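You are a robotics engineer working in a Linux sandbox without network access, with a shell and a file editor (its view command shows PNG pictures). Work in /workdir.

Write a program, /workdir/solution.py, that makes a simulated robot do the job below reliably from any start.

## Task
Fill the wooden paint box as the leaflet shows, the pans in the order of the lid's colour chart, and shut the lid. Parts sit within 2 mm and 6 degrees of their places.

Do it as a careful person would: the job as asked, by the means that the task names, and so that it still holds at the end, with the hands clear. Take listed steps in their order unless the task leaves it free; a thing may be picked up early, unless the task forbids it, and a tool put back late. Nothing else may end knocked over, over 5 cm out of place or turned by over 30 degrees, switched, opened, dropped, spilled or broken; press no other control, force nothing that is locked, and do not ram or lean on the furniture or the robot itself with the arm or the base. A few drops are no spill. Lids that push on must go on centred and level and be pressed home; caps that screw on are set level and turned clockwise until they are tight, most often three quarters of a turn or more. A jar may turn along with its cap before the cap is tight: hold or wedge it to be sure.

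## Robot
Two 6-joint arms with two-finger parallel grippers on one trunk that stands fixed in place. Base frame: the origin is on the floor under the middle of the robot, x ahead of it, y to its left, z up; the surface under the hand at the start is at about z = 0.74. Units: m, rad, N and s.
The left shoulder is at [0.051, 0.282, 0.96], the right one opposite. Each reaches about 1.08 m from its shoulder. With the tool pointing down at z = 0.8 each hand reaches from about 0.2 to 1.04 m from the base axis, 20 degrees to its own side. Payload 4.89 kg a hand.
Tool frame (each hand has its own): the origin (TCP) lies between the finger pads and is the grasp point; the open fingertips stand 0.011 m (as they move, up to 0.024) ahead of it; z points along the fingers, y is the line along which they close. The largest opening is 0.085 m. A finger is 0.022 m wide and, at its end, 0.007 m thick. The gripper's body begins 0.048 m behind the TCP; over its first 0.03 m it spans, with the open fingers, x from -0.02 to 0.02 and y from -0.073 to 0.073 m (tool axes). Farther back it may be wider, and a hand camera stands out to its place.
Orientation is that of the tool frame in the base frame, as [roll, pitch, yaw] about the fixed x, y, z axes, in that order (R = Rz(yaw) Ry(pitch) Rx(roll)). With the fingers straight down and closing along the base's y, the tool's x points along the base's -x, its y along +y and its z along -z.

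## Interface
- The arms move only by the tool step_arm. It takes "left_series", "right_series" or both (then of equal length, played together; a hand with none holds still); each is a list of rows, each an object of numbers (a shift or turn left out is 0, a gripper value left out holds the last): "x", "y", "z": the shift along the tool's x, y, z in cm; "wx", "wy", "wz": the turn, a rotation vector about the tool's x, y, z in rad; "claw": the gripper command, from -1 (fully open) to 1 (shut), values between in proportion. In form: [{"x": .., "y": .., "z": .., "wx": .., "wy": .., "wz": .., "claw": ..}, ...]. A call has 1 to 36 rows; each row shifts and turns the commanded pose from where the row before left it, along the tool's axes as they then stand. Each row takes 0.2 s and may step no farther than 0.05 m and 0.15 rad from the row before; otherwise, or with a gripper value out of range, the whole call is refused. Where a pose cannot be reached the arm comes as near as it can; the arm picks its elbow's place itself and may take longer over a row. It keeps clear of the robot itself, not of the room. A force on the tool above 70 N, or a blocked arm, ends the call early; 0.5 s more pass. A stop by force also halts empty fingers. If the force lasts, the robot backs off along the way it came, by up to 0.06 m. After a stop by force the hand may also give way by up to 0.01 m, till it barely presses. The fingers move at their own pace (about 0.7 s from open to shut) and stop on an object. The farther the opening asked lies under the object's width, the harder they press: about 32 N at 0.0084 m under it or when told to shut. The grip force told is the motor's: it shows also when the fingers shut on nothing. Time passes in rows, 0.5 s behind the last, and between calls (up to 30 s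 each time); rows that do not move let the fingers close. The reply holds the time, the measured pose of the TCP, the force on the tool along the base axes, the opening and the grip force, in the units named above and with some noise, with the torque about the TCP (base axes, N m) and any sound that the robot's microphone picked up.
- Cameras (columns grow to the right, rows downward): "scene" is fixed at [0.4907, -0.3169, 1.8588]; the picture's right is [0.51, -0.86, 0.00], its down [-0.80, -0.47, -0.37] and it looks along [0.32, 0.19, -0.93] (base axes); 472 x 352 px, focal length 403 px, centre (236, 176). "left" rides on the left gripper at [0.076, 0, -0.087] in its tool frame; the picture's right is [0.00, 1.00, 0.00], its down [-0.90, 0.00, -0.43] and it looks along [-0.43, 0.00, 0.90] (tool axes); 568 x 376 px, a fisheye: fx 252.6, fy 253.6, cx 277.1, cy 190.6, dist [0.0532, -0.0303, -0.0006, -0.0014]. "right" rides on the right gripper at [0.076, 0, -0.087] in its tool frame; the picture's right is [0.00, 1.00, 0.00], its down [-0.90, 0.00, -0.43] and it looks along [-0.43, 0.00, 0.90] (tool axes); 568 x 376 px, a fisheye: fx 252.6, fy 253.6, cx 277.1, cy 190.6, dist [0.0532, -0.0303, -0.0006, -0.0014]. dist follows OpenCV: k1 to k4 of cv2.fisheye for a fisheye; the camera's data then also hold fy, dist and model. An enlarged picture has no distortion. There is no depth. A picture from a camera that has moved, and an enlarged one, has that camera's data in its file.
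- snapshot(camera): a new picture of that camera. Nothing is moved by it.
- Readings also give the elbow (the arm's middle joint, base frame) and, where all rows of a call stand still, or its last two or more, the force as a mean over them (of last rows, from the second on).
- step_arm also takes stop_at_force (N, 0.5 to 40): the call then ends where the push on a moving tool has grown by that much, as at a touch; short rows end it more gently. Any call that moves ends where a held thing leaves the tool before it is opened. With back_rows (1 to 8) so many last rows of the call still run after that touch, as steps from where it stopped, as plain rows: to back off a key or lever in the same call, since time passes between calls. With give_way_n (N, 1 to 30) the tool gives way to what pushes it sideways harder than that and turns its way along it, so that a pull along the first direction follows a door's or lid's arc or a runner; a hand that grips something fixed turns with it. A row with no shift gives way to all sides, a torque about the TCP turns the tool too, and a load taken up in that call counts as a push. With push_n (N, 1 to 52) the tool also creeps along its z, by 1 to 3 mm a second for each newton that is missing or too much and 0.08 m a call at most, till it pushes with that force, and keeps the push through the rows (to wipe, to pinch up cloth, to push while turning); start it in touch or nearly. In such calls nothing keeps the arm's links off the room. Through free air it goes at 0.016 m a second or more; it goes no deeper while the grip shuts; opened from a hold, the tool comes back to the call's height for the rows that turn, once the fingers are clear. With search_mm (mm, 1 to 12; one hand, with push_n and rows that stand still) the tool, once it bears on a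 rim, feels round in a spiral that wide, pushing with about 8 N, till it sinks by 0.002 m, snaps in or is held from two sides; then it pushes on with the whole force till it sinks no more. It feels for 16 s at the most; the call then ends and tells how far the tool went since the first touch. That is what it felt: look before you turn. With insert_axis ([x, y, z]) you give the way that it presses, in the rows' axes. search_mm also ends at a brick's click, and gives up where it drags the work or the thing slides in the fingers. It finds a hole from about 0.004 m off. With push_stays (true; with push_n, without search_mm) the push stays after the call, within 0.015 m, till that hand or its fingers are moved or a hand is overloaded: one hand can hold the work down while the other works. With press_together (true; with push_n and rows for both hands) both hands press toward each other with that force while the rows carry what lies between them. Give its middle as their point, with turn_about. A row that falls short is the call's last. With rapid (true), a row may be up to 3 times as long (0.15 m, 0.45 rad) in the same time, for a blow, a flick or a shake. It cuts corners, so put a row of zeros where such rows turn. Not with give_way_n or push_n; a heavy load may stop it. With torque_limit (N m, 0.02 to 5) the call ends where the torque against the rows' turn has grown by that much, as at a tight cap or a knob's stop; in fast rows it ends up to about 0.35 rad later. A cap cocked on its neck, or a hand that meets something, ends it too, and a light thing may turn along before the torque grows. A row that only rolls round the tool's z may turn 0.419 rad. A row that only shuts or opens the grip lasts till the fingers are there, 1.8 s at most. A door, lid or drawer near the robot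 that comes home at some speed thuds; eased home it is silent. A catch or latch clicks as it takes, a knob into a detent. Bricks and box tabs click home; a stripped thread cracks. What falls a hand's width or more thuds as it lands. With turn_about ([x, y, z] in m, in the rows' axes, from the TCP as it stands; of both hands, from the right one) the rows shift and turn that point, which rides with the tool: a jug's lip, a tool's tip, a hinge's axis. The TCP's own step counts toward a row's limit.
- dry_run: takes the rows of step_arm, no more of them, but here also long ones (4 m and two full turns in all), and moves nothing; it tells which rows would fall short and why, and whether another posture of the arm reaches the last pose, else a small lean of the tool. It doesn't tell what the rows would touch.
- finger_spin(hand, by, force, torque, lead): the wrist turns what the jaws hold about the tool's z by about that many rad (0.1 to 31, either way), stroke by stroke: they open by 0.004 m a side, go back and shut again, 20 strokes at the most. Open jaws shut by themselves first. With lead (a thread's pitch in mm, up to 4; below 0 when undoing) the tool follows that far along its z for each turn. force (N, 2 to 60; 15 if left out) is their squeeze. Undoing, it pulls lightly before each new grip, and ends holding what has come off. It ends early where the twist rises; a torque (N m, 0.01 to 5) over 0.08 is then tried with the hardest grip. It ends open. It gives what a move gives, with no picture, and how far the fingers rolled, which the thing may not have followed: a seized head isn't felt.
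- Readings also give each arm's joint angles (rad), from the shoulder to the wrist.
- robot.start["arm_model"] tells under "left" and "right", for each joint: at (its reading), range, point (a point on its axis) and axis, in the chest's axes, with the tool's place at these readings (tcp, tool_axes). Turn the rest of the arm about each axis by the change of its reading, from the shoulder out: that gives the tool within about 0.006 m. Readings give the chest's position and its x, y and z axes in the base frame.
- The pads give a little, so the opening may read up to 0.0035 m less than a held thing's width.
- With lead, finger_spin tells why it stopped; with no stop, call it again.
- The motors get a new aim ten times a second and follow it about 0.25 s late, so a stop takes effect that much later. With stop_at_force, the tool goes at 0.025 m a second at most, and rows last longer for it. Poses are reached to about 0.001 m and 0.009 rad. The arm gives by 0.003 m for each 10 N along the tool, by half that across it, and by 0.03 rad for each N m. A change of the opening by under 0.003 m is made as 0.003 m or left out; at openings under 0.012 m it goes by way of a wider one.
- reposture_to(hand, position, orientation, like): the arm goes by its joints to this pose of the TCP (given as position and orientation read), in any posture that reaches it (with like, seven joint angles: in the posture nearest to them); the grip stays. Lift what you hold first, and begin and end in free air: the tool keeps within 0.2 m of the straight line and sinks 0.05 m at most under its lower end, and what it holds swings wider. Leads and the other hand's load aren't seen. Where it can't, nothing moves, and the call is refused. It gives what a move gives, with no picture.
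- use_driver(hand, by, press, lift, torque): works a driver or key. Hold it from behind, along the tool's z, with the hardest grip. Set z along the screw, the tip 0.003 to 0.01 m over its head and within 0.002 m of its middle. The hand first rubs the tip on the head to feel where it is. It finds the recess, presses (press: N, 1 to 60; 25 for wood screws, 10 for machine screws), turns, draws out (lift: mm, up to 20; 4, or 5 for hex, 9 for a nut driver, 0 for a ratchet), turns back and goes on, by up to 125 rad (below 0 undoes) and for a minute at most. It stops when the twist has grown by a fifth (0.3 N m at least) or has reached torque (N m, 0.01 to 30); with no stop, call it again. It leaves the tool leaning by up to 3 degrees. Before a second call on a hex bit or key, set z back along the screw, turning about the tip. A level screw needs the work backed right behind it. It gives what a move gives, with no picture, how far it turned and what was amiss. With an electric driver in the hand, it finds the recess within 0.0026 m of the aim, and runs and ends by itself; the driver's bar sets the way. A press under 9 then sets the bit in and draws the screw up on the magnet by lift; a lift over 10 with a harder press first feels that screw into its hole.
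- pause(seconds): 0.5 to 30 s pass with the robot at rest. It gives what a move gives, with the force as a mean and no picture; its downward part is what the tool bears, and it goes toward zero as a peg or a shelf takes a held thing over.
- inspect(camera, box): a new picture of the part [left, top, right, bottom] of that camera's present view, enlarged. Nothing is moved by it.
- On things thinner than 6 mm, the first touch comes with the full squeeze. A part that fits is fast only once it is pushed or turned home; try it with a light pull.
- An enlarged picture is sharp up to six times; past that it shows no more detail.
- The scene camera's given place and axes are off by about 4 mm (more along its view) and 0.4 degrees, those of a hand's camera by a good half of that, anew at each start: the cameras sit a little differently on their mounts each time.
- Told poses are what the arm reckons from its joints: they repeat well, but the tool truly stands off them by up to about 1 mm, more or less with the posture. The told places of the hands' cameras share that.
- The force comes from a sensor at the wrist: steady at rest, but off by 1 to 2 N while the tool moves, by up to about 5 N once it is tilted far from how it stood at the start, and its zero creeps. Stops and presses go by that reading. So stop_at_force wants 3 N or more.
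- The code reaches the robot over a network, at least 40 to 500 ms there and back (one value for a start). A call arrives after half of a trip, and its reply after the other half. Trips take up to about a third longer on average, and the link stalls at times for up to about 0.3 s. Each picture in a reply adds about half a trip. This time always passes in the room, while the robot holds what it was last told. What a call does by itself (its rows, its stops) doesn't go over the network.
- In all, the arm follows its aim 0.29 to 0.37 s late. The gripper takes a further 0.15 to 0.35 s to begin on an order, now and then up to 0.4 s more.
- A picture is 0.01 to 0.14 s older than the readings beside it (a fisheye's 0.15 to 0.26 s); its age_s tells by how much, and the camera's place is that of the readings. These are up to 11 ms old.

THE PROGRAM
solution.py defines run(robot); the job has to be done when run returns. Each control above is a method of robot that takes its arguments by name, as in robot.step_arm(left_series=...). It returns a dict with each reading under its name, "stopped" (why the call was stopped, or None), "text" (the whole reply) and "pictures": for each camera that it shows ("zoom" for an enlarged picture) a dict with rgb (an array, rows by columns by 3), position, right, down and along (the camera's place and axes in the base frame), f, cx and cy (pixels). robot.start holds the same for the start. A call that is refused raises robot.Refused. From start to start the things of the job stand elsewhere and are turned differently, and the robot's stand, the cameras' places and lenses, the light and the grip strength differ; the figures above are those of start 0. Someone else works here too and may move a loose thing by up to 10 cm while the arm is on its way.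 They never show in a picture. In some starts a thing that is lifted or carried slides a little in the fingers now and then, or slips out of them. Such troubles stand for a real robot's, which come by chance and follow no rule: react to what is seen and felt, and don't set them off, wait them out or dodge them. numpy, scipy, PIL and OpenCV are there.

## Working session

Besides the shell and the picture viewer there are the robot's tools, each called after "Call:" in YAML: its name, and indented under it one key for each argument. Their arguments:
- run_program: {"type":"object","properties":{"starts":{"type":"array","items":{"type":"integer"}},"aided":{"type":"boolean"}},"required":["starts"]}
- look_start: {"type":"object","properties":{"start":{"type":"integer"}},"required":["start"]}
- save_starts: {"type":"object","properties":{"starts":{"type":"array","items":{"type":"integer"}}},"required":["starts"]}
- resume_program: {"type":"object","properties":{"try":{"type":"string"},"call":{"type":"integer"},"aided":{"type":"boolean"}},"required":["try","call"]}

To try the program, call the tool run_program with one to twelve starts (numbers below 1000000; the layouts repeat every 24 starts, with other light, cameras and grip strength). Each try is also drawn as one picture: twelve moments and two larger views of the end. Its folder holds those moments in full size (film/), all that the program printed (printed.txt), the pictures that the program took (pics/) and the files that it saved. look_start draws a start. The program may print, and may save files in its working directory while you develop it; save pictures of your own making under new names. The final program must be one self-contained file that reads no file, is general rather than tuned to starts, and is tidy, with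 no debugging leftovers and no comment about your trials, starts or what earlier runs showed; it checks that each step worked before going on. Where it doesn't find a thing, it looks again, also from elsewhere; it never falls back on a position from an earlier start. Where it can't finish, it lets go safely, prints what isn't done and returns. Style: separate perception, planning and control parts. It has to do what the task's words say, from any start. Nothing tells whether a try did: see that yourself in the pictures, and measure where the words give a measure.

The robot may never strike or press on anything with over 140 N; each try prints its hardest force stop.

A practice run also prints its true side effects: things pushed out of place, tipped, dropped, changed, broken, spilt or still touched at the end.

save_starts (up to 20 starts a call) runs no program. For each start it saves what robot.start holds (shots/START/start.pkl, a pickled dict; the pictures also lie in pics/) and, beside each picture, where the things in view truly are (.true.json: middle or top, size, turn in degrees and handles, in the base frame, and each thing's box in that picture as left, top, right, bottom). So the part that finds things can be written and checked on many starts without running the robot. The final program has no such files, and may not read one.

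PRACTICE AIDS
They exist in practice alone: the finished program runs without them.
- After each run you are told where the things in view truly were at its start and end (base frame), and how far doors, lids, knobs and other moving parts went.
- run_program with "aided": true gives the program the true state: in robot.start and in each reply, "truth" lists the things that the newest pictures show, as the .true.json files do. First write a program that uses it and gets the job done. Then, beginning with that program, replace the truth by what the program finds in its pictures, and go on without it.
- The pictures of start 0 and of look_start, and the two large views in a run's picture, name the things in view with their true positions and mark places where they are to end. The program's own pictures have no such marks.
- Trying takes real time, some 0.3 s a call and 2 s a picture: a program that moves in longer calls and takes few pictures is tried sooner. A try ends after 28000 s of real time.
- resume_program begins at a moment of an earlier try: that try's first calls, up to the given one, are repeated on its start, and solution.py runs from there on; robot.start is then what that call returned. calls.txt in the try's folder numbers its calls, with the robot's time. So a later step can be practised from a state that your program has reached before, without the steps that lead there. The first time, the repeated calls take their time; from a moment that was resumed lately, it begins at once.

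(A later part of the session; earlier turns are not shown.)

```bash
cd /workdir && cat src/a_common.py src/b_shapes.py
```

```text
"""Fills a wooden paint box as its leaflet shows, and shuts the lid.

The leaflet's steps: the back row of pans, the front row, the wax block and the
water cup, the brush (tip toward the wax block's end), the lid.

Sections: geometry, the shapes of things, perception, planning, control, the job.
Lengths are in metres, angles in radians, and a pose is a 4 x 4 matrix.
"""
import copy
import functools
import heapq
import itertools
from collections import namedtuple
from dataclasses import dataclass, field, replace

import cv2
import numpy as np
from scipy import fft
from scipy.ndimage import gaussian_filter1d
from scipy.optimize import linear_sum_assignment
from scipy.spatial.transform import Rotation

# ----------------------------------------------------------------------------
# Geometry
# ----------------------------------------------------------------------------

MM = 1e-3
DEG = np.pi / 180
X, Y, Z = np.eye(3)


def shift(x=0.0, y=0.0, z=0.0):
    pose = np.eye(4)
    pose[:3, 3] = x, y, z
    return pose


def turn(vector):
    pose = np.eye(4)
    pose[:3, :3] = cv2.Rodrigues(np.asarray(vector, float))[0]
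    return pose


def frame(axes, origin):
    pose = np.eye(4)
    pose[:3, :3], pose[:3, 3] = axes, origin
    return pose


def inverse(pose):
    return frame(pose[:3, :3].T, -pose[:3, :3].T @ pose[:3, 3])


def apply(pose, points):
    return np.asarray(points) @ pose[:3, :3].T + pose[:3, 3]


def place(pose):
    return pose[..., :3, 3]


def heading(pose):
    return np.arctan2(pose[1, 0], pose[0, 0])


def turn_vector(pose):
    return Rotation.from_matrix(pose[:3, :3]).as_rotvec()


def length(vectors):
    return np.linalg.norm(vectors, axis=-1)


def unit(vectors):
    return vectors / (length(vectors)[..., None] + 1e-12)


def wrap(angle, period=2 * np.pi):
    return (angle + period / 2) % period - period / 2


def leans(*degrees):
    """Turns that tip the vertical by each of these angles to eight sides, after the one that doesn't."""
    ways = np.arange(8) * np.pi / 4
    return [0 * Z] + [angle * DEG * np.array([np.cos(way), np.sin(way), 0]) for angle in degrees for way in ways]


class Block(namedtuple("Block", "pose half")):
    """A cuboid: the pose of its middle and its half sizes."""

    @classmethod
    def spanning(cls, xs, ys, zs):
        ends = np.array([xs, ys, zs], float)
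        return cls(shift(*ends.mean(axis=1)), np.abs(ends[:, 1] - ends[:, 0]) / 2)

    def moved(self, pose):
        return Block(pose @ self.pose, self.half)

    def grown(self, margin):
        return Block(self.pose, self.half + margin)

    def corners(self):
        return apply(self.pose, np.array(list(itertools.product((-1, 1), repeat=3))) * self.half)

    def distance(self, points):
        """Distance of points from the surface, below zero inside."""
        beyond = np.abs((points - place(self.pose)) @ self.pose[:3, :3]) - self.half
        return length(np.maximum(beyond, 0)) + np.minimum(beyond.max(axis=-1), 0)

    def hides(self, eye, points):
        """Tells for each point whether the block lies between it and the eye."""
        start = (eye - place(self.pose)) @ self.pose[:3, :3]
        ray = (points - eye) @ self.pose[:3, :3] + 1e-12
        low, high = (-self.half - start) / ray, (self.half - start) / ray
        enter, leave = np.minimum(low, high).max(axis=-1), np.maximum(low, high).min(axis=-1)
        return (enter < leave) & (enter < 1) & (leave > 0)


# ----------------------------------------------------------------------------
# The shapes of things
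# ----------------------------------------------------------------------------

TABLE = 0.74
SIDES = {"left": 1, "right": -1}
DOWN = np.diag([-1.0, 1.0, -1.0, 1.0])
WIDE_OPEN = 0.085

# A part's frame lies at its middle. In its well it has the axes of the box, and
# the fingers hold it across its y. The period is the turn that leaves it the same.
Kind = namedtuple("Kind", "name size well_depth grip_depth period righted", defaults=[None])
PAN = Kind("pan", (26 * MM, 38 * MM, 16 * MM), 7 * MM, 8 * MM, np.pi)
WAX = Kind("wax block", (42 * MM, 24 * MM, 14 * MM), 5 * MM, 8 * MM, np.pi)
CUP = Kind("water cup", (44 * MM, 44 * MM, 22 * MM), 12 * MM, 9 * MM, 0.0)
BRUSH = Kind("brush", (170 * MM, 14 * MM, 14 * MM), 4 * MM, 11 * MM, 2 * np.pi)
KINDS = (PAN, WAX, CUP, BRUSH)


def tipped(kind, *axes):
    """A part that has tipped over counts as a kind of its own, which is righted by turning its x up."""
    return kind._replace(size=tuple(kind.size[axis] for axis in axes), period=np.pi, righted=kind)


def righted_frame(kind):
    """The frame that a tipped part has once it is righted, within the one that it has now."""
    return turn(np.pi / 2 * Y) @ turn(np.pi / 2 * Z * (kind.size[1] != kind.righted.size[1]))


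TIPPED = {PAN: [tipped(PAN, 2, 1, 0), tipped(PAN, 2, 0, 1), tipped(tipped(PAN, 2, 1, 0), 2, 1, 0)],
          WAX: [tipped(WAX, 2, 0, 1), tipped(WAX, 2, 1, 0)], CUP: [], BRUSH: []}

PAINTS = {
    "yellow": (235, 185, 25), "orange": (230, 115, 35), "red": (195, 38, 42),
    "pink": (230, 100, 155), "purple": (100, 48, 145), "blue": (35, 65, 170),
    "teal": (30, 155, 150), "green": (65, 145, 48), "brown": (115, 68, 40),
    "black": (34, 34, 36),
}

# The box's frame lies at the middle of its top face, with y toward the hinge.
BOX = Block.spanning((-0.1175, 0.1175), (-0.085, 0.085), (-0.022, 0))
BOX_TOP = TABLE + 0.022
LID = Block.spanning((-0.1175, 0.1175), (-0.085, 0.085), (0, 0.0165))
LID_OPEN, LID_UPRIGHT, LID_FORWARD, LID_SINKING = 125 * DEG, 82 * DEG, 74 * DEG, 50 * DEG
CHART_DEPTH = 0.0125
PAN_WELLS = [((-92 + 31 * i) * MM, y) for y in (48 * MM, -14 * MM) for i in range(5)]
OTHER_WELLS = {WAX: (83 * MM, -14 * MM), CUP: (83 * MM, 46 * MM), BRUSH: (0.0, -62 * MM)}

# The leaflet's frame lies on the table, at the middle of the sheet's lower edge,
# with x toward its back.
SHEET_WIDTH, SHEET_HEIGHT, SHEET_SLOPE, LEAFLET_DEPTH = 0.42, 0.297, 62 * DEG, 0.2


def lid_pose(box, angle):
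    hinge = BOX.half[1]
    return box @ shift(y=hinge) @ turn(-angle * X) @ shift(y=-hinge)


def leaflet_blocks(leaflet):
    across = (-SHEET_WIDTH / 2, SHEET_WIDTH / 2)
    sheet = Block.spanning((0, SHEET_HEIGHT), across, (-0.06, 0)).moved(turn(-SHEET_SLOPE * Y))
    stand = Block.spanning((0.08, LEAFLET_DEPTH), across, (0, 0.14))
    return [sheet.moved(leaflet), stand.moved(leaflet)]


def part_block(kind, pose):
    return Block(pose, np.array(kind.size) / 2)


def nearest_alike(kind, pose, like):
    """Of the poses in which a part looks the same, the one that is turned most like another."""
    angle = heading(inverse(pose) @ like)
    return pose @ turn((angle - wrap(angle, kind.period) if kind.period else angle) * Z)


def lies_flat(kind, pose):
    """Tells whether a part at this pose stands level on the table."""
    return abs(place(pose)[2] - TABLE - kind.size[2] / 2) < 4 * MM and pose[2, 2] > np.cos(8 * DEG)


def is_level(pose):
    return pose[2, 2] > np.cos(0.5 * DEG)


def settled(kind, pose):
    """The pose set on the table or on the box, if a part stands nearly so at it."""
    drops = place(pose)[2] - kind.size[2] / 2 - np.array([TABLE, BOX_TOP])
    return shift(z=-drops[np.abs(drops) < 3 * MM].sum()) @ pose if is_level(pose) else pose


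def tip_reach(width):
    """How far the fingertips stand ahead of the TCP at this opening."""
    return np.sqrt(0.0571 ** 2 - (width / 2 - 0.0055) ** 2) - 0.0325


def hand_blocks(width):
    """The gripper at this opening, in the tool's frame; the last block is its camera."""
    def span(*ends):
        return Block.spanning(*np.array(ends) * MM)

    def link(start, end, half_width):
        start, end = np.r_[0, start] * MM, np.r_[0, end] * MM
        along = unit(end - start)
        axes = np.column_stack([X, along, np.cross(X, along)])
        half = np.array([half_width * MM, length(end - start) / 2 + 4 * MM, 6.5 * MM])
        return Block(frame(axes, (start + end) / 2), half)

    gap, tip = width / 2 / MM, tip_reach(width) / MM
    knuckle_y, knuckle_z = min(56 + 0.3 * gap, 65), -63 - 0.5 * gap
    blocks = []
    for s in (-1, 1):
        blocks += [
            span((-7.5, 7.5), (s * gap, s * (gap + 6.5)), (tip - 4, tip)),
            span((-11, 11), (s * gap, s * (gap + 6.5)), (tip - 37.5, tip - 3.5)),
            span((-7.5, 7.5), (s * (gap + 6.5), s * (gap + 13)), (tip - 37.5, tip - 6)),
            link((s * (gap + 6), tip - 44), (s * (gap + 25), tip - 50), 15),
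            link((s * (gap + 25), tip - 50), (s * knuckle_y, knuckle_z), 14),
            link((s * (gap + 7), tip - 44), (s * 13, -78), 19.5),
        ]
    body = span((-35, 35), (-15, 15), (-150, -101))
    return blocks + [body.moved(turn(Z * angle * DEG)) for angle in (0, 45, 90, 135)] + [
        span((-15, 15), (-20, 20), (-70, -48)),
        span((-15, 15), (-41, 41), (-101, -70)),
        span((-55, -30), (-20, 20), (-120, -82)),
        Block(shift(0.081, 0, -0.099) @ turn(-25.5 * DEG * Y), np.full(3, 0.017)),
    ]


@dataclass(eq=False)
class Part:
    """seat: its pose in the box's frame; misses: the arms and tool poses with which taking it has failed."""
    name: str
    kind: Kind
    seat: np.ndarray
    last_seen: np.ndarray
    pose: np.ndarray = None
    seated: bool = False
    misses: list = field(default_factory=list)

    def ways_to_lie(self):
        """Its kind when it stands upright, and those when it has tipped over."""
        upright = next(kind for kind in KINDS if kind.name == self.kind.name)
        return [upright] + TIPPED[upright]

    def sits(self, pose, tolerance):
        """Tells whether a pose in the box's frame, if there is one, is as good as the part's seat."""
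        if pose is None or self.kind.righted:
            return False
        off = inverse(self.seat) @ nearest_alike(self.kind, pose, self.seat)
        return length(place(off) / [1, 1, 1.5]) < tolerance and length(turn_vector(off)) < 5 * DEG


@dataclass
class World:
    """What is known of the room. A loose part that has not been found has no pose."""
    front: float
    back: float
    right: float
    leaflet: np.ndarray
    box: np.ndarray
    lid: float = LID_OPEN
    parts: list = field(default_factory=list)

    def lid_block(self):
        return LID.moved(lid_pose(self.box, self.lid))

    def tall_blocks(self):
        return [self.lid_block()] + leaflet_blocks(self.leaflet)

    def part_blocks(self, without=None):
        return [part_block(part.kind, self.box @ part.seat if part.seated else part.pose)
                for part in self.parts
                if (without is None or part.name != without.name) and (part.seated or part.pose is not None)]

    def blockers(self):
        """What may hide a part that lies on the table."""
        return self.tall_blocks() + [BOX.moved(shift(z=MM) @ self.box)]

    def note(self, sightings):
        """Takes over where the loose parts show, but for a known wax block: a pan on its face looks like it."""
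        for sighting, part in itertools.product(sightings, self.parts):
            if part.seated or sighting.kind is WAX and part.pose is not None:
                continue
            if part.name == sighting.name:
                part.kind, part.pose, part.last_seen = sighting.kind, sighting.pose, place(sighting.pose)
            elif part.pose is not None and length(place(part.pose) - place(sighting.pose)) < 0.015:
                part.pose = None
```

```bash
cd /workdir && sed -n 1,400p src/c_perception.py
```

```text
# ----------------------------------------------------------------------------
# Perception
# ----------------------------------------------------------------------------

class View:
    """A picture together with the camera that took it."""

    def __init__(self, picture, pose, balance, tool=None, hand=()):
        self.pose, self.eye, self.tool, self.hand = pose, place(pose), tool, list(hand)
        self.focal = np.array([picture["f"], picture.get("fy", picture["f"])])
        self.centre = np.array([picture["cx"], picture["cy"]])
        self.fisheye = picture["dist"] if picture.get("model") == "fisheye" else None
        self.rgb = (picture["rgb"] * balance).astype(np.float32)
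        self.size = np.array(self.rgb.shape[1::-1])
        most, least = self.rgb.max(axis=2), self.rgb.min(axis=2)
        red, blue = self.rgb[..., 0], self.rgb[..., 2]
        self.channels = {"light": most, "white": 2 * least - most, "warm": 60 * (red - blue) / (red + blue + 10)}

    def without_hand(self):
        """The same view, for things that lie against the fingers and aren't hidden by them."""
        view = copy.copy(self)
        view.hand = []
        return view

    def project(self, points):
        local = (points - self.eye) @ self.pose[:3, :3]
        radius = length(local[..., :2]) + 1e-12
        angle = np.minimum(np.arctan2(radius, local[..., 2]), 1.5)
        if self.fisheye is None:
            spread = np.tan(angle)
        else:
            spread = angle * np.polyval([*self.fisheye[::-1], 1], angle ** 2)
        return self.centre + self.focal * local[..., :2] * (spread / radius)[..., None]

    def frames(self, points):
        """Tells for each point whether it lies within the picture."""
        pixels = self.project(points)
        inside = ((pixels > 2) & (pixels < self.size - 3)).all(axis=-1)
        return inside if self.fisheye is None else inside & (length((pixels - self.centre) / self.focal) < 1.08)

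    def sees(self, points, blockers=()):
        """Tells for each point whether it lies within the picture and isn't hidden."""
        seen = self.frames(points)
        for block in [*self.hand, *blockers]:
            seen[seen] = ~block.hides(self.eye, points[seen])
        return seen

    def sample(self, image, points):
        pixels = self.project(points).astype(np.float32)
        return cv2.remap(image, pixels[..., 0], pixels[..., 1], cv2.INTER_LINEAR,
                         borderMode=cv2.BORDER_REPLICATE)

    def colour(self, points):
        return np.median(self.sample(self.rgb, points[None])[0], axis=0)

    def pixel_size(self, points):
        return length(points - self.eye) / self.focal[0]


def camera_pose(picture):
    axes = np.column_stack([picture["right"], picture["down"], picture["along"]])
    return frame(Rotation.from_matrix(axes).as_matrix(), picture["position"])


def white_balance(picture):
    """Gains that make the grey of the table and the walls neutral."""
    rgb = picture["rgb"].reshape(-1, 3).astype(float)
    grey = np.median(rgb[(rgb.min(axis=1) > 0.65 * rgb.max(axis=1)) & (rgb.min(axis=1) > 50)], axis=0)
    return grey.mean() / grey


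# --- Outlines: the edges that a thing shows to an eye, in the thing's frame ---

# Points on edges, the edges' directions and the side that is darker in the channel.
# The form is "step", "either" (a step one way or the other) or "ridge" (a bright line).
Edges = namedtuple("Edges", "points along darker channel form")


def edges(pieces, channel, form="step"):
    return Edges(*(np.concatenate(column) for column in zip(*pieces)), channel, form)


def line(start, end, darker, spacing=1.5 * MM):
    start, end = np.array(start, float), np.array(end, float)
    count = max(2, round(length(end - start) / spacing))
    points = start + np.outer((np.arange(count) + 0.5) / count, end - start)
    return points, np.tile(unit(end - start), (count, 1)), np.tile(darker, (count, 1))


def rectangle_sides(half_x, half_y, corner=2.5 * MM):
    """Start, end and outward direction of each side, short of the corners."""
    for s in (-1, 1):
        yield np.array([s * half_x, corner - half_y, 0]), np.array([s * half_x, half_y - corner, 0]), s * X
        yield np.array([corner - half_x, s * half_y, 0]), np.array([half_x - corner, s * half_y, 0]), s * Y


def circle(centre, radius, count=48):
    angles = np.arange(count) * 2 * np.pi / count
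    outward = np.column_stack([np.cos(angles), np.sin(angles), 0 * angles])
    return centre + radius * outward, np.cross(Z, outward), -outward


def placed(outline, pose):
    """The outline of a thing that stands at this pose within another."""
    axes = pose[:3, :3].T
    return lambda eye: [group._replace(points=apply(pose, group.points), along=group.along @ axes,
                                       darker=group.darker @ axes) for group in outline(apply(inverse(pose), eye))]


def box_outline(eye):
    mouths = [(well, 14.8 * MM, 20.8 * MM) for well in PAN_WELLS]
    mouths += [(OTHER_WELLS[WAX], 22.9 * MM, 13.9 * MM), (OTHER_WELLS[BRUSH], 88.5 * MM, 9.3 * MM)]
    pieces = [line(a + [*well, 0], b + [*well, 0], -out, 4 * MM)
              for well, half_x, half_y in mouths for a, b, out in rectangle_sides(half_x, half_y)]
    pieces += [line(a, b, out, 3 * MM) for a, b, out in rectangle_sides(*BOX.half[:2]) if out[1] <= 0]
    pieces.append(circle([*OTHER_WELLS[CUP], 0], 23.8 * MM, 36))
    return [edges(pieces, "light")]


def lid_outline(eye):
    """In a frame on the hinge: the edges along which the lid stands out from what is behind it."""
    lid, pieces = LID.moved(shift(y=-LID.half[1])), []
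    for face, other in ((-Y, Z), (-Y, -Z), (X, Z), (X, -Z), (-X, Z), (-X, -Z)):
        middle = place(lid.pose) + (face + other) * lid.half
        if ((eye - middle) @ face) * ((eye - middle) @ other) < 0:
            half = np.cross(face, other) * (lid.half - 5 * MM)
            pieces.append(line(middle - half, middle + half, -unit(face + other), 4 * MM))
    return [edges(pieces, "white")]


def foot_edges(kind, eye, rounding):
    """The lower edges of those upright faces of a part that the eye sees well."""
    half = np.array(kind.size) / 2
    return [rounded_edge(a - half[2] * Z, b - half[2] * Z, out, -Z, rounding, eye)
            for a, b, out in rectangle_sides(*half[:2]) if unit(eye - a) @ out > 0.15]


def rounded_edge(start, end, face, other_face, radius, eye):
    """The line along which a rounded edge between two faces bounds the thing for the eye."""
    grazed = unit(np.cross(end - start, eye - start))
    grazed *= np.sign(grazed @ (face + other_face))
    inset = radius * (grazed - face - other_face)
    return line(start + inset, end + inset, grazed)


def pan_outline(eye):
    half_x, half_y, top = np.array(PAN.size) / 2
    paint = [line(a + top * Z, b + top * Z, -out)
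             for a, b, out in rectangle_sides(half_x - 1.35 * MM, half_y - 1.35 * MM, 1.5 * MM)]
    rim = [line(a + top * Z, b + top * Z, out) for a, b, out in rectangle_sides(half_x, half_y) if (eye - a) @ out < 0]
    return [edges(paint, "white"), edges(rim + foot_edges(PAN, eye, 0.5 * MM), "white")]


def wax_outline(eye):
    half_x, half_y, top = np.array(WAX.size) / 2
    rounding = 1.8 * MM
    upper = [rounded_edge(a + top * Z, b + top * Z, out, Z, rounding, eye)
             for a, b, out in rectangle_sides(half_x, half_y) if unit(eye - a) @ out <= 0.15]
    return [edges(upper + foot_edges(WAX, eye, rounding), "white")]


def cup_outline(eye):
    radius, _, top = np.array(CUP.size) / 2
    points, along, inward = circle((1.2 * MM - top) * Z, radius - MM)
    at_rim = points + (eye - points) * (top - points[:, 2:]) / (eye[2] - points[:, 2:])
    shown = length(at_rim[:, :2]) < radius - 3 * MM
    return [edges([circle(top * Z, radius - 0.5 * MM, 72)], "light", "ridge"),
            edges([(points[shown], along[shown], -inward[shown])], "light", "either")]


def brush_outline(eye):
    across = unit(np.cross(eye, X))
    up = np.cross(X, across)

    def sides(profile, spacing):
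        return [line((x0 * X + s * r0 * across) * MM, (x1 * X + s * r1 * across) * MM, -s * across, spacing)
                for (x0, r0), (x1, r1) in zip(profile, profile[1:]) for s in (-1, 1)]

    def band(x, radius, darker):
        middle = (x * X + radius * up) * MM
        return line(middle - 2 * MM * across, middle + 2 * MM * across, darker, 0.4 * MM)

    handle = sides([(-78, 7), (22, 7)], 5 * MM)
    hair = sides([(60, 4.65), (66, 4.95), (72, 4.35), (78, 2.85), (82, 1.45)], 1.5 * MM)
    ferrule = [band(34, 5, -X), band(58, 4.2, X)]
    butt = band(-85, 5 if eye[0] > -0.085 else -5, X)
    return [edges(handle, "light"), edges(hair + ferrule, "white"), edges([butt], "light")]


def face_outline(kind, eye):
    """The white face that a tipped part turns up."""
    half_x, half_y, top = np.array(kind.size) / 2 - 0.4 * MM
    return [edges([line(a + top * Z, b + top * Z, out) for a, b, out in rectangle_sides(half_x, half_y)], "white")]


def finger_outline(width):
    tip, pieces = tip_reach(width), []
    for s in (-1, 1):
        y = s * (width / 2 - 0.1 * MM)
        pieces += [line([-5 * MM, y, tip], [5 * MM, y, tip], -Z, 0.5 * MM),
                   line([-0.011, y, tip - 0.006], [-0.011, y, tip - 0.03], X, MM),
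                   line([0.0101, y + s * MM, tip - 0.0021], [0.0101, y + s * 5 * MM, tip - 0.0021], -Z, 0.3 * MM)]
    return [edges(pieces, "light")]


def leaflet_outline(eye):
    sheet = turn(-SHEET_SLOPE * Y) @ shift(SHEET_HEIGHT / 2)
    return [edges([line(apply(sheet, a), apply(sheet, b), sheet[:3, :3] @ out, 8 * MM)
                   for a, b, out in rectangle_sides(SHEET_HEIGHT / 2, SHEET_WIDTH / 2)], "light")]


OUTLINES = {PAN: pan_outline, WAX: wax_outline, CUP: cup_outline, BRUSH: brush_outline}
OUTLINES.update({kind: functools.partial(face_outline, kind) for kinds in TIPPED.values() for kind in kinds})


def upper_outline(kind):
    """What shows of a part's outline in a well too, which hides its foot and is as dark as the brush."""
    def outline(eye):
        groups = OUTLINES[kind](eye)
        if kind is BRUSH:
            return [groups[0]._replace(channel="warm"), *groups[1:]]
        return [Edges(*(column[(group.points[:, 2] > 0) | (kind is CUP)] for column in group[:3]), *group[3:])
                for group in groups]
    return outline


# --- Fitting an outline to a picture ---

# support: the share of the visible outline that lies on edges; shown: the share that is visible.
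Fit = namedtuple("Fit", "pose support shown")


def find_edges(view, pose, group, reach, blockers):
    """For each visible point: the point, the way across its edge, and how far off the picture's edge is."""
    points = apply(pose, group.points)
    seen = view.sees(points, blockers)
    if not seen.any():
        return np.empty((0, 3)), np.empty((0, 3)), np.empty(0)
    points, axes = points[seen], pose[:3, :3]
    across = unit(np.cross(group.along[seen] @ axes.T, points - view.eye))
    across *= np.sign((across * (group.darker[seen] @ axes.T)).sum(axis=1))[:, None]
    step = np.median(view.pixel_size(points)) / 2
    reach = max(reach, 3 * step)
    count = int(reach / step) + 4
    offsets = np.arange(-count, count + 1) * step
    probes = points[:, None] + offsets[:, None] * across[:, None]
    profile = view.sample(view.channels[group.channel], probes)
    if group.form == "ridge":
        sigma = max(1.5, 0.35 * MM / step)
        strength = -gaussian_filter1d(profile, sigma, axis=1, order=2, mode="nearest") * sigma ** 2
    else:
        strength = -gaussian_filter1d(profile, 1.5, axis=1, order=1, mode="nearest")
    if group.form == "either":
        strength = np.abs(strength)
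    strength /= view.sample(view.channels["light"], probes).mean(axis=1, keepdims=True) + 20
    before, here, after = strength[:, :-2], strength[:, 1:-1], strength[:, 2:]
    peaks = np.where((here >= before) & (here > after) & (here > 0.012), here, 0)
    best = (np.arange(len(points)),
            (np.sqrt(peaks) * np.exp(-0.5 * (offsets[1:-1] / reach) ** 2)).argmax(axis=1))
    bend = np.minimum(before[best] - 2 * here[best] + after[best], -1e-9)
    found = offsets[1:-1][best[1]] + step * (before[best] - after[best]) / (2 * bend)
    return group.points[seen], across @ axes, np.where(peaks[best] > 0, found, np.nan)


def fit(views, outline, guess, slack, reach, blockers=()):
    """Moves an outline from the guess onto the pictures' edges, which are within reach of it.

    slack is how far the guess may be off: along, then about, each of the thing's axes.
    """
    stiffness = 1 / (np.array(slack) + 1e-6) ** 2
    pixel = max(view.pixel_size(place(guess)) for view in views)
    tolerance = max(0.45 * MM, 1.4 * pixel)
    moved, pose = np.zeros(6), guess
    for span in (*np.geomspace(reach, 1.5 * tolerance, 4), 1.5 * tolerance):
        groups = [(view, group) for view in views for group in outline(apply(inverse(pose), view.eye))]
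        found = [find_edges(view, pose, group, span, blockers) for view, group in groups]
        points, across, offsets = (np.concatenate(column) for column in zip(*found))
        valid = np.isfinite(offsets)
        if valid.sum() < 8:
            return Fit(guess, 0.0, 0.0)
        slopes = np.hstack([across, np.cross(points, across)])[valid]
        change = np.zeros(6)
        for scale in np.geomspace(2 * span, max(span / 3, tolerance), 6):
            errors = offsets[valid] - slopes @ change
            weighted = slopes.T / (tolerance * (1 + (errors / scale) ** 2)) ** 2
            change = np.linalg.solve(weighted @ slopes + np.diag(stiffness),
                                     weighted @ offsets[valid] - stiffness * moved)
        moved += change
        pose = pose @ shift(*change[:3]) @ turn(change[3:])
    return Fit(pose, (np.abs(errors) < tolerance).sum() / len(points),
               len(points) / sum(len(group.points) for _, group in groups))


def level_slack(distance, angle):
    return distance, distance, 0, 0, 0, angle


def free_slack(distance, angle):
    return (distance,) * 3 + (angle,) * 3


# --- Searching a plane for an outline ---

class Plan:
    """A picture redrawn on a square of a plane, as if seen from straight above that."""

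    def __init__(self, view, plane, radius, cell, blockers=()):
        self.plane, self.cell = plane, cell
        count = cv2.getOptimalDFTSize(int(2 * radius / cell))
        steps = (np.arange(count) - count / 2) * cell
        self.points = apply(plane, steps[:, None, None] * X + steps[None, :, None] * Y)
        coarse = view.sees(self.points[1::3, 1::3], blockers).astype(np.float32)
        self.seen = cv2.resize(coarse, (count, count)) > 0.9
        blur = 0.4 * cell / view.pixel_size(place(plane)) + 0.01
        stack = cv2.GaussianBlur(np.dstack(list(view.channels.values())), (0, 0), blur)
        self.channels = dict(zip(view.channels, cv2.split(view.sample(stack, self.points))))

    def directions(self, channel, signed):
        """The way to the darker side at each cell as a complex number, near 1 long on an edge."""
        smooth = cv2.GaussianBlur(self.channels[channel], (0, 0), 0.7)
        along_x, along_y = np.gradient(smooth)
        slope = -(along_x + 1j * along_y)
        faint = 0.025 * (cv2.blur(self.channels["light"], (15, 15)) + 20)
        ways = slope / np.hypot(np.abs(slope), faint) * self.seen
        return ways if signed else ways * slope / (np.abs(slope) + 1e-6)

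    def scores(self, group, angles):
        """For each angle, how many of the edges' points match around each cell."""
        signed = group.form == "step"
        spectrum = fft.fft2(self.directions(group.channel, signed).astype(np.complex64))
        spots, ways = (column[:, 0] + 1j * column[:, 1] for column in (group.points / self.cell, group.darker))
        for spin in np.exp(1j * angles):
            stencil, cells = np.zeros(self.seen.shape, np.complex64), np.round(spots * spin)
            np.add.at(stencil, (cells.real.astype(int), cells.imag.astype(int)), (ways * spin) ** (1 if signed else 2))
            yield fft.ifft2(spectrum * fft.fft2(stencil).conj()).real

    def matches(self, groups, period, least, most):
        """The scores and poses of the edges' best matches on the plane, at most so many."""
        radii = length(np.vstack([group.points[:, :2] for group in groups])) / self.cell
        angles = np.linspace(0, period, max(1, round(period * radii.max() / 2.5)), endpoint=False)
        best, best_angle = np.zeros((2, *self.seen.shape), np.float32)
        for angle, *scores in zip(angles, *(self.scores(group, angles) for group in groups)):
            score = sum(scores) / len(radii)
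            best_angle[score > best] = angle
            best = np.maximum(best, score)
        rows, columns = np.nonzero((best >= cv2.dilate(best, np.ones((9, 9)))) & (best > least))
        cells = sorted(zip(rows, columns), key=lambda cell: -best[cell])[:most]
        return [(best[cell], frame(self.plane[:3, :3], self.points[cell]) @ turn(best_angle[cell] * Z))
                for cell in cells]


def patch(half_x, half_y, z=0.0):
    return np.array([(x, y, z) for x in np.linspace(-half_x, half_x, 5) for y in np.linspace(-half_y, half_y, 5)])


def footprint(view, height):
    """The level plane at this height, centred where the view shows the most of it."""
    ahead = view.pose[:3, 2] if view.tool is None else unit(view.pose[:3, 2] - 0.4 * view.pose[:3, 1])
    x, y, _ = view.eye + ahead * (height - view.eye[2]) / min(ahead[2], -0.3)
    return shift(x, y, height)


# --- The room and the box ---

def calibrated_mount(view, width):
    """The camera's true pose in the tool's frame, from where the fingertips show; None if they don't."""
    slack = free_slack(4 * MM, 0.1 * DEG)
    found = fit([view.without_hand()], lambda eye: finger_outline(width), view.tool, slack, 7 * MM)
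    return inverse(found.pose) @ view.pose if found.support > 0.75 else None


def table_edge(views, normal, candidates, stretch):
    """Of the candidate positions along the normal, that of the straight border of the table."""
    points = TABLE * Z + candidates[:, None, None] * normal + np.linspace(*stretch, 40)[:, None] * (X + Y - normal)
    total, count = np.zeros(len(candidates)), np.full(len(candidates), 15.0)
    for view in views:
        before, after = (view.sample(view.channels["white"], points + s * 0.008 * normal) for s in (-1, 1))
        seen = view.sees(points)
        total += (np.tanh((after - before) / 12) * seen).sum(axis=1)
        count += seen.sum(axis=1)
    return candidates[np.abs(total / count).argmax()]


def table_borders(views):
    """The x of the table's front edge and of the wall behind it, and the y of the wall to its right."""
    return (table_edge(views, X, np.arange(0.3, 0.6, 0.004), (-0.4, 0.4)),
            table_edge(views, X, np.arange(1.1, 1.4, 0.004), (0.0, 0.5)),
            table_edge(views, Y, np.arange(-1.0, -0.6, 0.004), (0.5, 0.9)))


def find_leaflet(views):
    """The pose at which the sheet's border stands out best in all the views; None if it doesn't."""
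    group, = leaflet_outline(None)
    points, darker = group.points[::4], group.darker[::4]

    def best_of(xs, ys, angles, gap):
        origins = np.array([(x, y, TABLE) for x in xs for y in ys])
        choices = []
        for angle in angles:
```

```bash
cd /workdir && sed -n 400,670p src/c_perception.py
```

```text
        for angle in angles:
            spin = turn(angle * Z)
            border = origins[:, None] + apply(spin, points)
            total, count = 0, 20
            for view in views:
                inner, outer = (view.sample(view.channels["light"], border + s * gap * apply(spin, darker))
                                for s in (-1, 1))
                seen = view.frames(border) & (np.minimum(inner, outer) > 45)
                total += (np.tanh((inner - outer) / 25) * seen).sum(axis=1)
                count += seen.sum(axis=1)
            best = (total / count).argmax()
            choices.append(((total / count)[best], *origins[best, :2], angle))
        return max(choices)

    _, x, y, angle = best_of(np.arange(0.8, 1.15, 0.015), np.arange(-0.7, 0.5, 0.02),
                             np.arange(-20, 21, 5) * DEG, 0.012)
    near = np.arange(-0.02, 0.021, 0.004)
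    score, x, y, angle = best_of(x + near, y + near, angle + np.arange(-4, 5) * DEG, 0.005)
    return shift(x, y, TABLE) @ turn(angle * Z) if score > 0.3 else None


def find_box(views, contents=()):
    """The pose of the open box, anywhere in the views; contents are blocks in its frame."""
    fits = []
    for view in views:
        plan = Plan(view, footprint(view, BOX_TOP), 0.4, 2.5 * MM)
        for _, guess in plan.matches(box_outline(None), 2 * np.pi, 0.08, 4):
            blockers = [LID.moved(lid_pose(guess, LID_OPEN))] + [block.moved(guess) for block in contents]
            found = fit([view], box_outline, guess, level_slack(0.01, 3 * DEG), 4 * MM, blockers)
            if found.support > 0.6 and found.shown > 0.3:
                fits.append((found.support * found.shown / view.pixel_size(place(guess)), found.pose))
    return max(fits, key=lambda entry: entry[0])[1] if fits else None


def fit_box(views, world, blockers=()):
    """The exact pose of the box near where it is known to stand; None if it isn't there."""
    contents = [placed(OUTLINES[part.kind], part.seat) for part in world.parts if part.seated and part.kind is PAN]
    blockers = [*blockers, world.lid_block(), *(block.grown(-MM) for block in world.part_blocks())]

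    def outline(eye):
        return [group for each in (box_outline, *contents) for group in each(eye)]

    slack = 5 * MM, 5 * MM, 0.5 * MM, 0.1 * DEG, 0.1 * DEG, 2 * DEG
    found = max((fit(views, outline, world.box, slack, reach, blockers) for reach in (2 * MM, 6 * MM)),
                key=lambda found: found.support)
    return found.pose if found.support > 0.55 else None


def lid_angle(view, box):
    """How far the lid stands open; None if it doesn't show.

    The box has the outline of a shut lid, so of angles that fit alike the wider one counts.
    """
    def opening(found):
        return -turn_vector(inverse(hinge) @ found.pose)[0]

    hinge = box @ shift(y=BOX.half[1])
    fits = [fit([view], lid_outline, hinge @ turn(-angle * DEG * X), (MM, MM, 0, 5 * DEG, 0, 0.5 * DEG), 7 * MM)
            for angle in range(0, 131, 5)]
    best = max(fits, key=lambda found: found.support * min(found.shown / 0.3, 1) + 0.2 * opening(found))
    return opening(best) if best.support > 0.5 else None


def chart_colours(views, box, angle):
    """The colour of each spot of the lid's chart, lit so that the card is white; NaN where none is seen."""
    lid = lid_pose(box, angle)
    colours, sharpness = np.full((len(PAN_WELLS), 3), np.nan), np.zeros(len(PAN_WELLS))
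    for i, (x, y) in enumerate(PAN_WELLS):
        spot = apply(lid @ shift(x, -y, CHART_DEPTH), patch(5 * MM, 9 * MM))
        card = apply(lid @ shift(x, -0.017, CHART_DEPTH), patch(8 * MM, 4 * MM))
        for view in views:
            facing = unit(spot[12] - view.eye) @ lid[:3, 2]
            detail = facing / view.pixel_size(spot[12])
            if facing > 0.4 and detail > sharpness[i] and view.sees(np.vstack([spot, card])).all():
                colours[i], sharpness[i] = view.colour(spot) * 235 / (view.colour(card).mean() + 1), detail
    return colours


def paint_distances(colour):
    """How unlike each of the paints a colour is; its lightness counts for little."""
    def features(rgb):
        rgb = np.asarray(rgb, float) + 4
        return np.r_[rgb / rgb.sum(), 0.12 * np.log(rgb.max())]
    return np.array([length(features(colour) - features(paint)) for paint in PAINTS.values()])


def read_chart(views, box, angle):
    """The names of the paints in the order of the wells; None if the chart can't be read."""
    colours = chart_colours(views, box, angle)
    if np.isnan(colours).any():
        return None
    distances = np.array([paint_distances(colour) for colour in colours])
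    spots, paints = linear_sum_assignment(distances)
    return [list(PAINTS)[i] for i in paints] if distances[spots, paints].mean() < 0.12 else None


# --- The parts ---

Sighting = namedtuple("Sighting", "name kind pose quality")


def identify(views, kind, pose):
    """The name of the part that shows at this pose; None if it doesn't look like one of its kind."""
    def colour(points):
        points = apply(pose, points)
        return max(views, key=lambda view: view.frames(points).sum()).colour(points)

    def border(outward, z):
        sides = rectangle_sides(half_x + outward, half_y + outward)
        return np.vstack([line(a, b, out)[0] for a, b, out in sides]) + z * Z

    half_x, half_y, top = np.array(kind.size) / 2
    ground = colour(border(0.012, 0))
    if kind is PAN:
        white, paint = colour(border(-0.7 * MM, top)), colour(patch(7 * MM, 12 * MM, top))
        distances = paint_distances(paint * 215 / max(white.max(), 1.8 * ground.min(), 1))
        if distances.min() < 0.16 and white.min() > 0.45 * white.max() and white.min() > 0.7 * ground.min():
            return list(PAINTS)[distances.argmin()] + " pan"
    elif kind is WAX or kind.righted:
        face = colour(patch(0.7 * half_x, 0.6 * half_y, top))
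        if face.min() > 0.75 * face.max() and face.min() > 1.3 * ground.min():
            return kind.name
    elif kind is CUP:
        inside = colour(patch(13 * MM, 13 * MM, top))
        if inside.min() > 0.65 * inside.max() and inside.max() > 0.45 * ground.max():
            return kind.name
    else:
        handle, ferrule, hair = (colour(patch(half, 2 * MM, 4 * MM) + x * X)
                                 for x, half in ((0, 0.025), (0.046, 0.008), (0.067, 0.004)))
        if hair[0] > 1.6 * hair[2] and ferrule.min() > 1.3 * handle.min() and handle[0] < 1.3 * handle[2] + 6:
            return kind.name
    return None


def matches_on(view, kind, floor, radius, blockers, most):
    """The scores and poses of what looks like a part of this kind standing on a plane."""
    groups = OUTLINES[kind](10 * Z)[:3 if kind is BRUSH else 1]
    rise = groups[0].points[:, 2].mean()
    cell = np.clip(view.pixel_size(place(floor)), MM, 1.5 * MM) * (1.7 if kind is BRUSH else 1)
    plan = Plan(view, floor @ shift(z=kind.size[2] / 2 + rise), radius + kind.size[0] / 2, cell, blockers)
    return [(score, pose @ shift(z=-rise)) for score, pose in plan.matches(groups, kind.period, 0.3, most)]


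def sightings_at(views, kind, guesses, blockers, least_support):
    """The parts of a kind that show near these poses."""
    slack = level_slack(4 * MM, 8 * DEG * (kind is not CUP))
    for guess in guesses:
        outline = OUTLINES[kind] if lies_flat(kind, guess) else upper_outline(kind)
        found = fit(views, outline, guess, slack, 2.5 * MM, blockers)
        name = identify(views, kind, found.pose) if found.support > least_support and found.shown > 0.4 else None
        if name:
            quality = found.support ** 2 * found.shown / (views[0].pixel_size(place(found.pose)) + MM)
            yield Sighting(name, kind, found.pose, quality)


def find_parts(view, world):
    """The parts that a view shows standing on the table. The shiny cup matches poorly but fits well."""
    floor, radius, blockers = footprint(view, TABLE), min(0.3, 1.1 * (view.eye[2] - TABLE)), world.blockers()
    for kind in KINDS:
        least_score, least_support = (0.5, 0.75) if kind is CUP else (0.79, 0.45)
        matches = matches_on(view, kind, floor, radius, blockers, 14 if kind is PAN else 8)
        guesses = [pose for score, pose in matches if score > least_score]
        yield from sightings_at([view], kind, guesses, blockers, least_support)


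def find_again(views, world, part):
    """The exact pose of a part that lies about where it was; None if it doesn't."""
    kind, blockers = part.kind, world.tall_blocks()
    floor = part.pose @ shift(z=-kind.size[2] / 2)
    guesses = [pose for view in views for _, pose in matches_on(view, kind, floor, 0.035, blockers, 5)]
    for sighting in distinct(sightings_at(views, kind, [part.pose] + guesses, blockers, 0.55)):
        if sighting.name in (part.name, kind.name):
            return nearest_alike(kind, sighting.pose, part.pose)
    return None


def guesses_for(view, world, part, kind, floor, radius):
    """The scores and poses of what may be the part, lying in this way on a plane, away from the known parts."""
    others = world.part_blocks(part)
    return [(score, pose) for score, pose in matches_on(view, kind, floor, radius, world.tall_blocks(), 12)
            if 0 < place(pose)[2] - TABLE < 0.055 and all(block.distance(place(pose)) > 0 for block in others)
            and identify([view], kind, pose) in (part.name, kind.name)]


def likely_places(view, world, part):
    """Places at which a view may show the part, tipped over or lying on the box."""
    found = []
    for kind, height in itertools.product(part.ways_to_lie(), (TABLE, BOX_TOP)):
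        guesses = guesses_for(view, world, part, kind, footprint(view, height), 0.2)
        found += [Sighting(None, kind, pose, score) for score, pose in guesses if score > 0.79]
    return [place(sighting.pose) for sighting in distinct(found)]


def fit_fallen(views, world, part, near, kind, tilts):
    """The best fit of the part as of this kind, at any height and about so tilted, in views from several sides."""
    guesses, fits = [], []
    for view, lean, height in itertools.product(views, tilts, (-0.015, 0, 0.015, 0.03, 0.045)):
        floor = shift(*near[:2], TABLE) @ turn(lean) @ shift(z=height)
        if unit(view.eye - place(floor)) @ floor[:3, 2] > 0.6:
            guesses += guesses_for(view, world, part, kind, floor, 0.07)
    blockers = world.tall_blocks() + [block.grown(-MM) for block in world.part_blocks(part)]
    for _, guess in sorted(guesses, key=lambda guess: -guess[0] - 0.05 * is_level(guess[1]))[:40]:
        facing = [view for view in views if unit(view.eye - place(guess)) @ guess[:3, 2] > 0.3]
        tilt = 0 if is_level(guess) else 20 * DEG
        slack = 8 * MM, 8 * MM, 8 * MM, tilt * (kind is not BRUSH), tilt, 12 * DEG * (kind is not CUP)
        if len(facing) > 1:
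            found = fit(facing, upper_outline(kind), guess, slack, 5 * MM, blockers)
            if (found.shown > 0.5 and part_block(kind, found.pose).corners()[:, 2].min() > TABLE - 5 * MM
                    and {identify([view], kind, found.pose) for view in facing} & {part.name, kind.name}):
                fits.append(found)
    return max(fits, key=lambda found: found.support + 0.04 * is_level(found.pose), default=Fit(None, 0, 0))


def paint_toward_x(views, kind, pose):
    """The pose of a tipped part, turned so that its paint, if that is on one of its sides, is toward x."""
    both = pose, pose @ turn(np.pi * Z)
    view, shown = max(itertools.product(views, (0, 1)),
                      key=lambda choice: unit(choice[0].eye - place(pose)) @ both[choice[1]][:3, 0])
    side = view.colour(apply(both[shown] @ turn(np.pi / 2 * Y), patch(6 * MM, 8 * MM, kind.size[0] / 2)))
    top = view.colour(apply(pose, patch(4 * MM, 8 * MM, kind.size[2] / 2)))
    return both[shown if side.min() ** 2 < 0.12 * side.max() * top.min() else 1 - shown]


def find_fallen(views, world, part, near):
    """A sighting of the part near a place, however it lies; None if it doesn't show."""
    best, askew = None, leans(8) if part.kind is BRUSH else leans(15, 30, 45)
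    for tilts, kind in itertools.product((leans(), askew), part.ways_to_lie()):
        found = fit_fallen(views, world, part, near, kind, tilts)
        if found.support > max(best.quality if best else 0, 0.85 if kind.righted else 0.6):
            pose = paint_toward_x(views, kind, found.pose) if kind.righted else found.pose
            best = Sighting(part.name, kind, settled(kind, pose), found.support)
        if found.support > 0.95:
            break
    return best


def distinct(sightings):
    """The best sighting of each part and at each place."""
    kept = []
    for sighting in sorted(sightings, key=lambda sighting: -sighting.quality):
        if all(sighting.name != other.name and length(place(sighting.pose) - place(other.pose)) > 0.018
               for other in kept):
            kept.append(sighting)
    return kept


def fit_held(views, kind, expected):
    """The pose in the tool's frame of the held part, which may have slid down; None if it doesn't show."""
    def fit_from(slide):
        found = fit(bare, OUTLINES[kind], tool @ expected @ shift(z=-slide), slack, 2.5 * MM)
        return found._replace(support=found.support - 10 * slide)

    bare, tool = [view.without_hand() for view in views], views[0].tool
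    slack = 0.1 * MM, 0.1 * MM, 3 * MM, 0, 0.5 * DEG, 2 * DEG * (kind is not CUP)
    best = max(map(fit_from, (0, 3 * MM, 6 * MM)), key=lambda found: found.support)
    return inverse(tool) @ best.pose if best.support > 0.4 else None


def fit_seated(views, world, box, part):
    """The pose in the box's frame of a part that lies level in or near its well; None if it doesn't show so."""
    blockers = [world.lid_block(), *(block.grown(-MM) for block in world.part_blocks(part))]
    slack = level_slack(3 * MM, 3 * MM / max(part.kind.size) * (part.kind is not CUP))
    found = fit(views, upper_outline(part.kind), box @ part.seat, slack, 2.5 * MM, blockers)
    return inverse(box) @ found.pose if found.support > 0.55 else None


def overlooked(view, world, cells):
    """Those of the places on the table at which the view wouldn't show a part well."""
    around = cells[:, None] + 0.018 * np.array([X, -X, Y, -Y])
    shown = view.sees(around, world.tall_blocks()).all(axis=1)
    return cells[~(shown & (view.pixel_size(cells) < 1.8 * MM) & (unit(view.eye - cells)[:, 2] > 0.55))]
```

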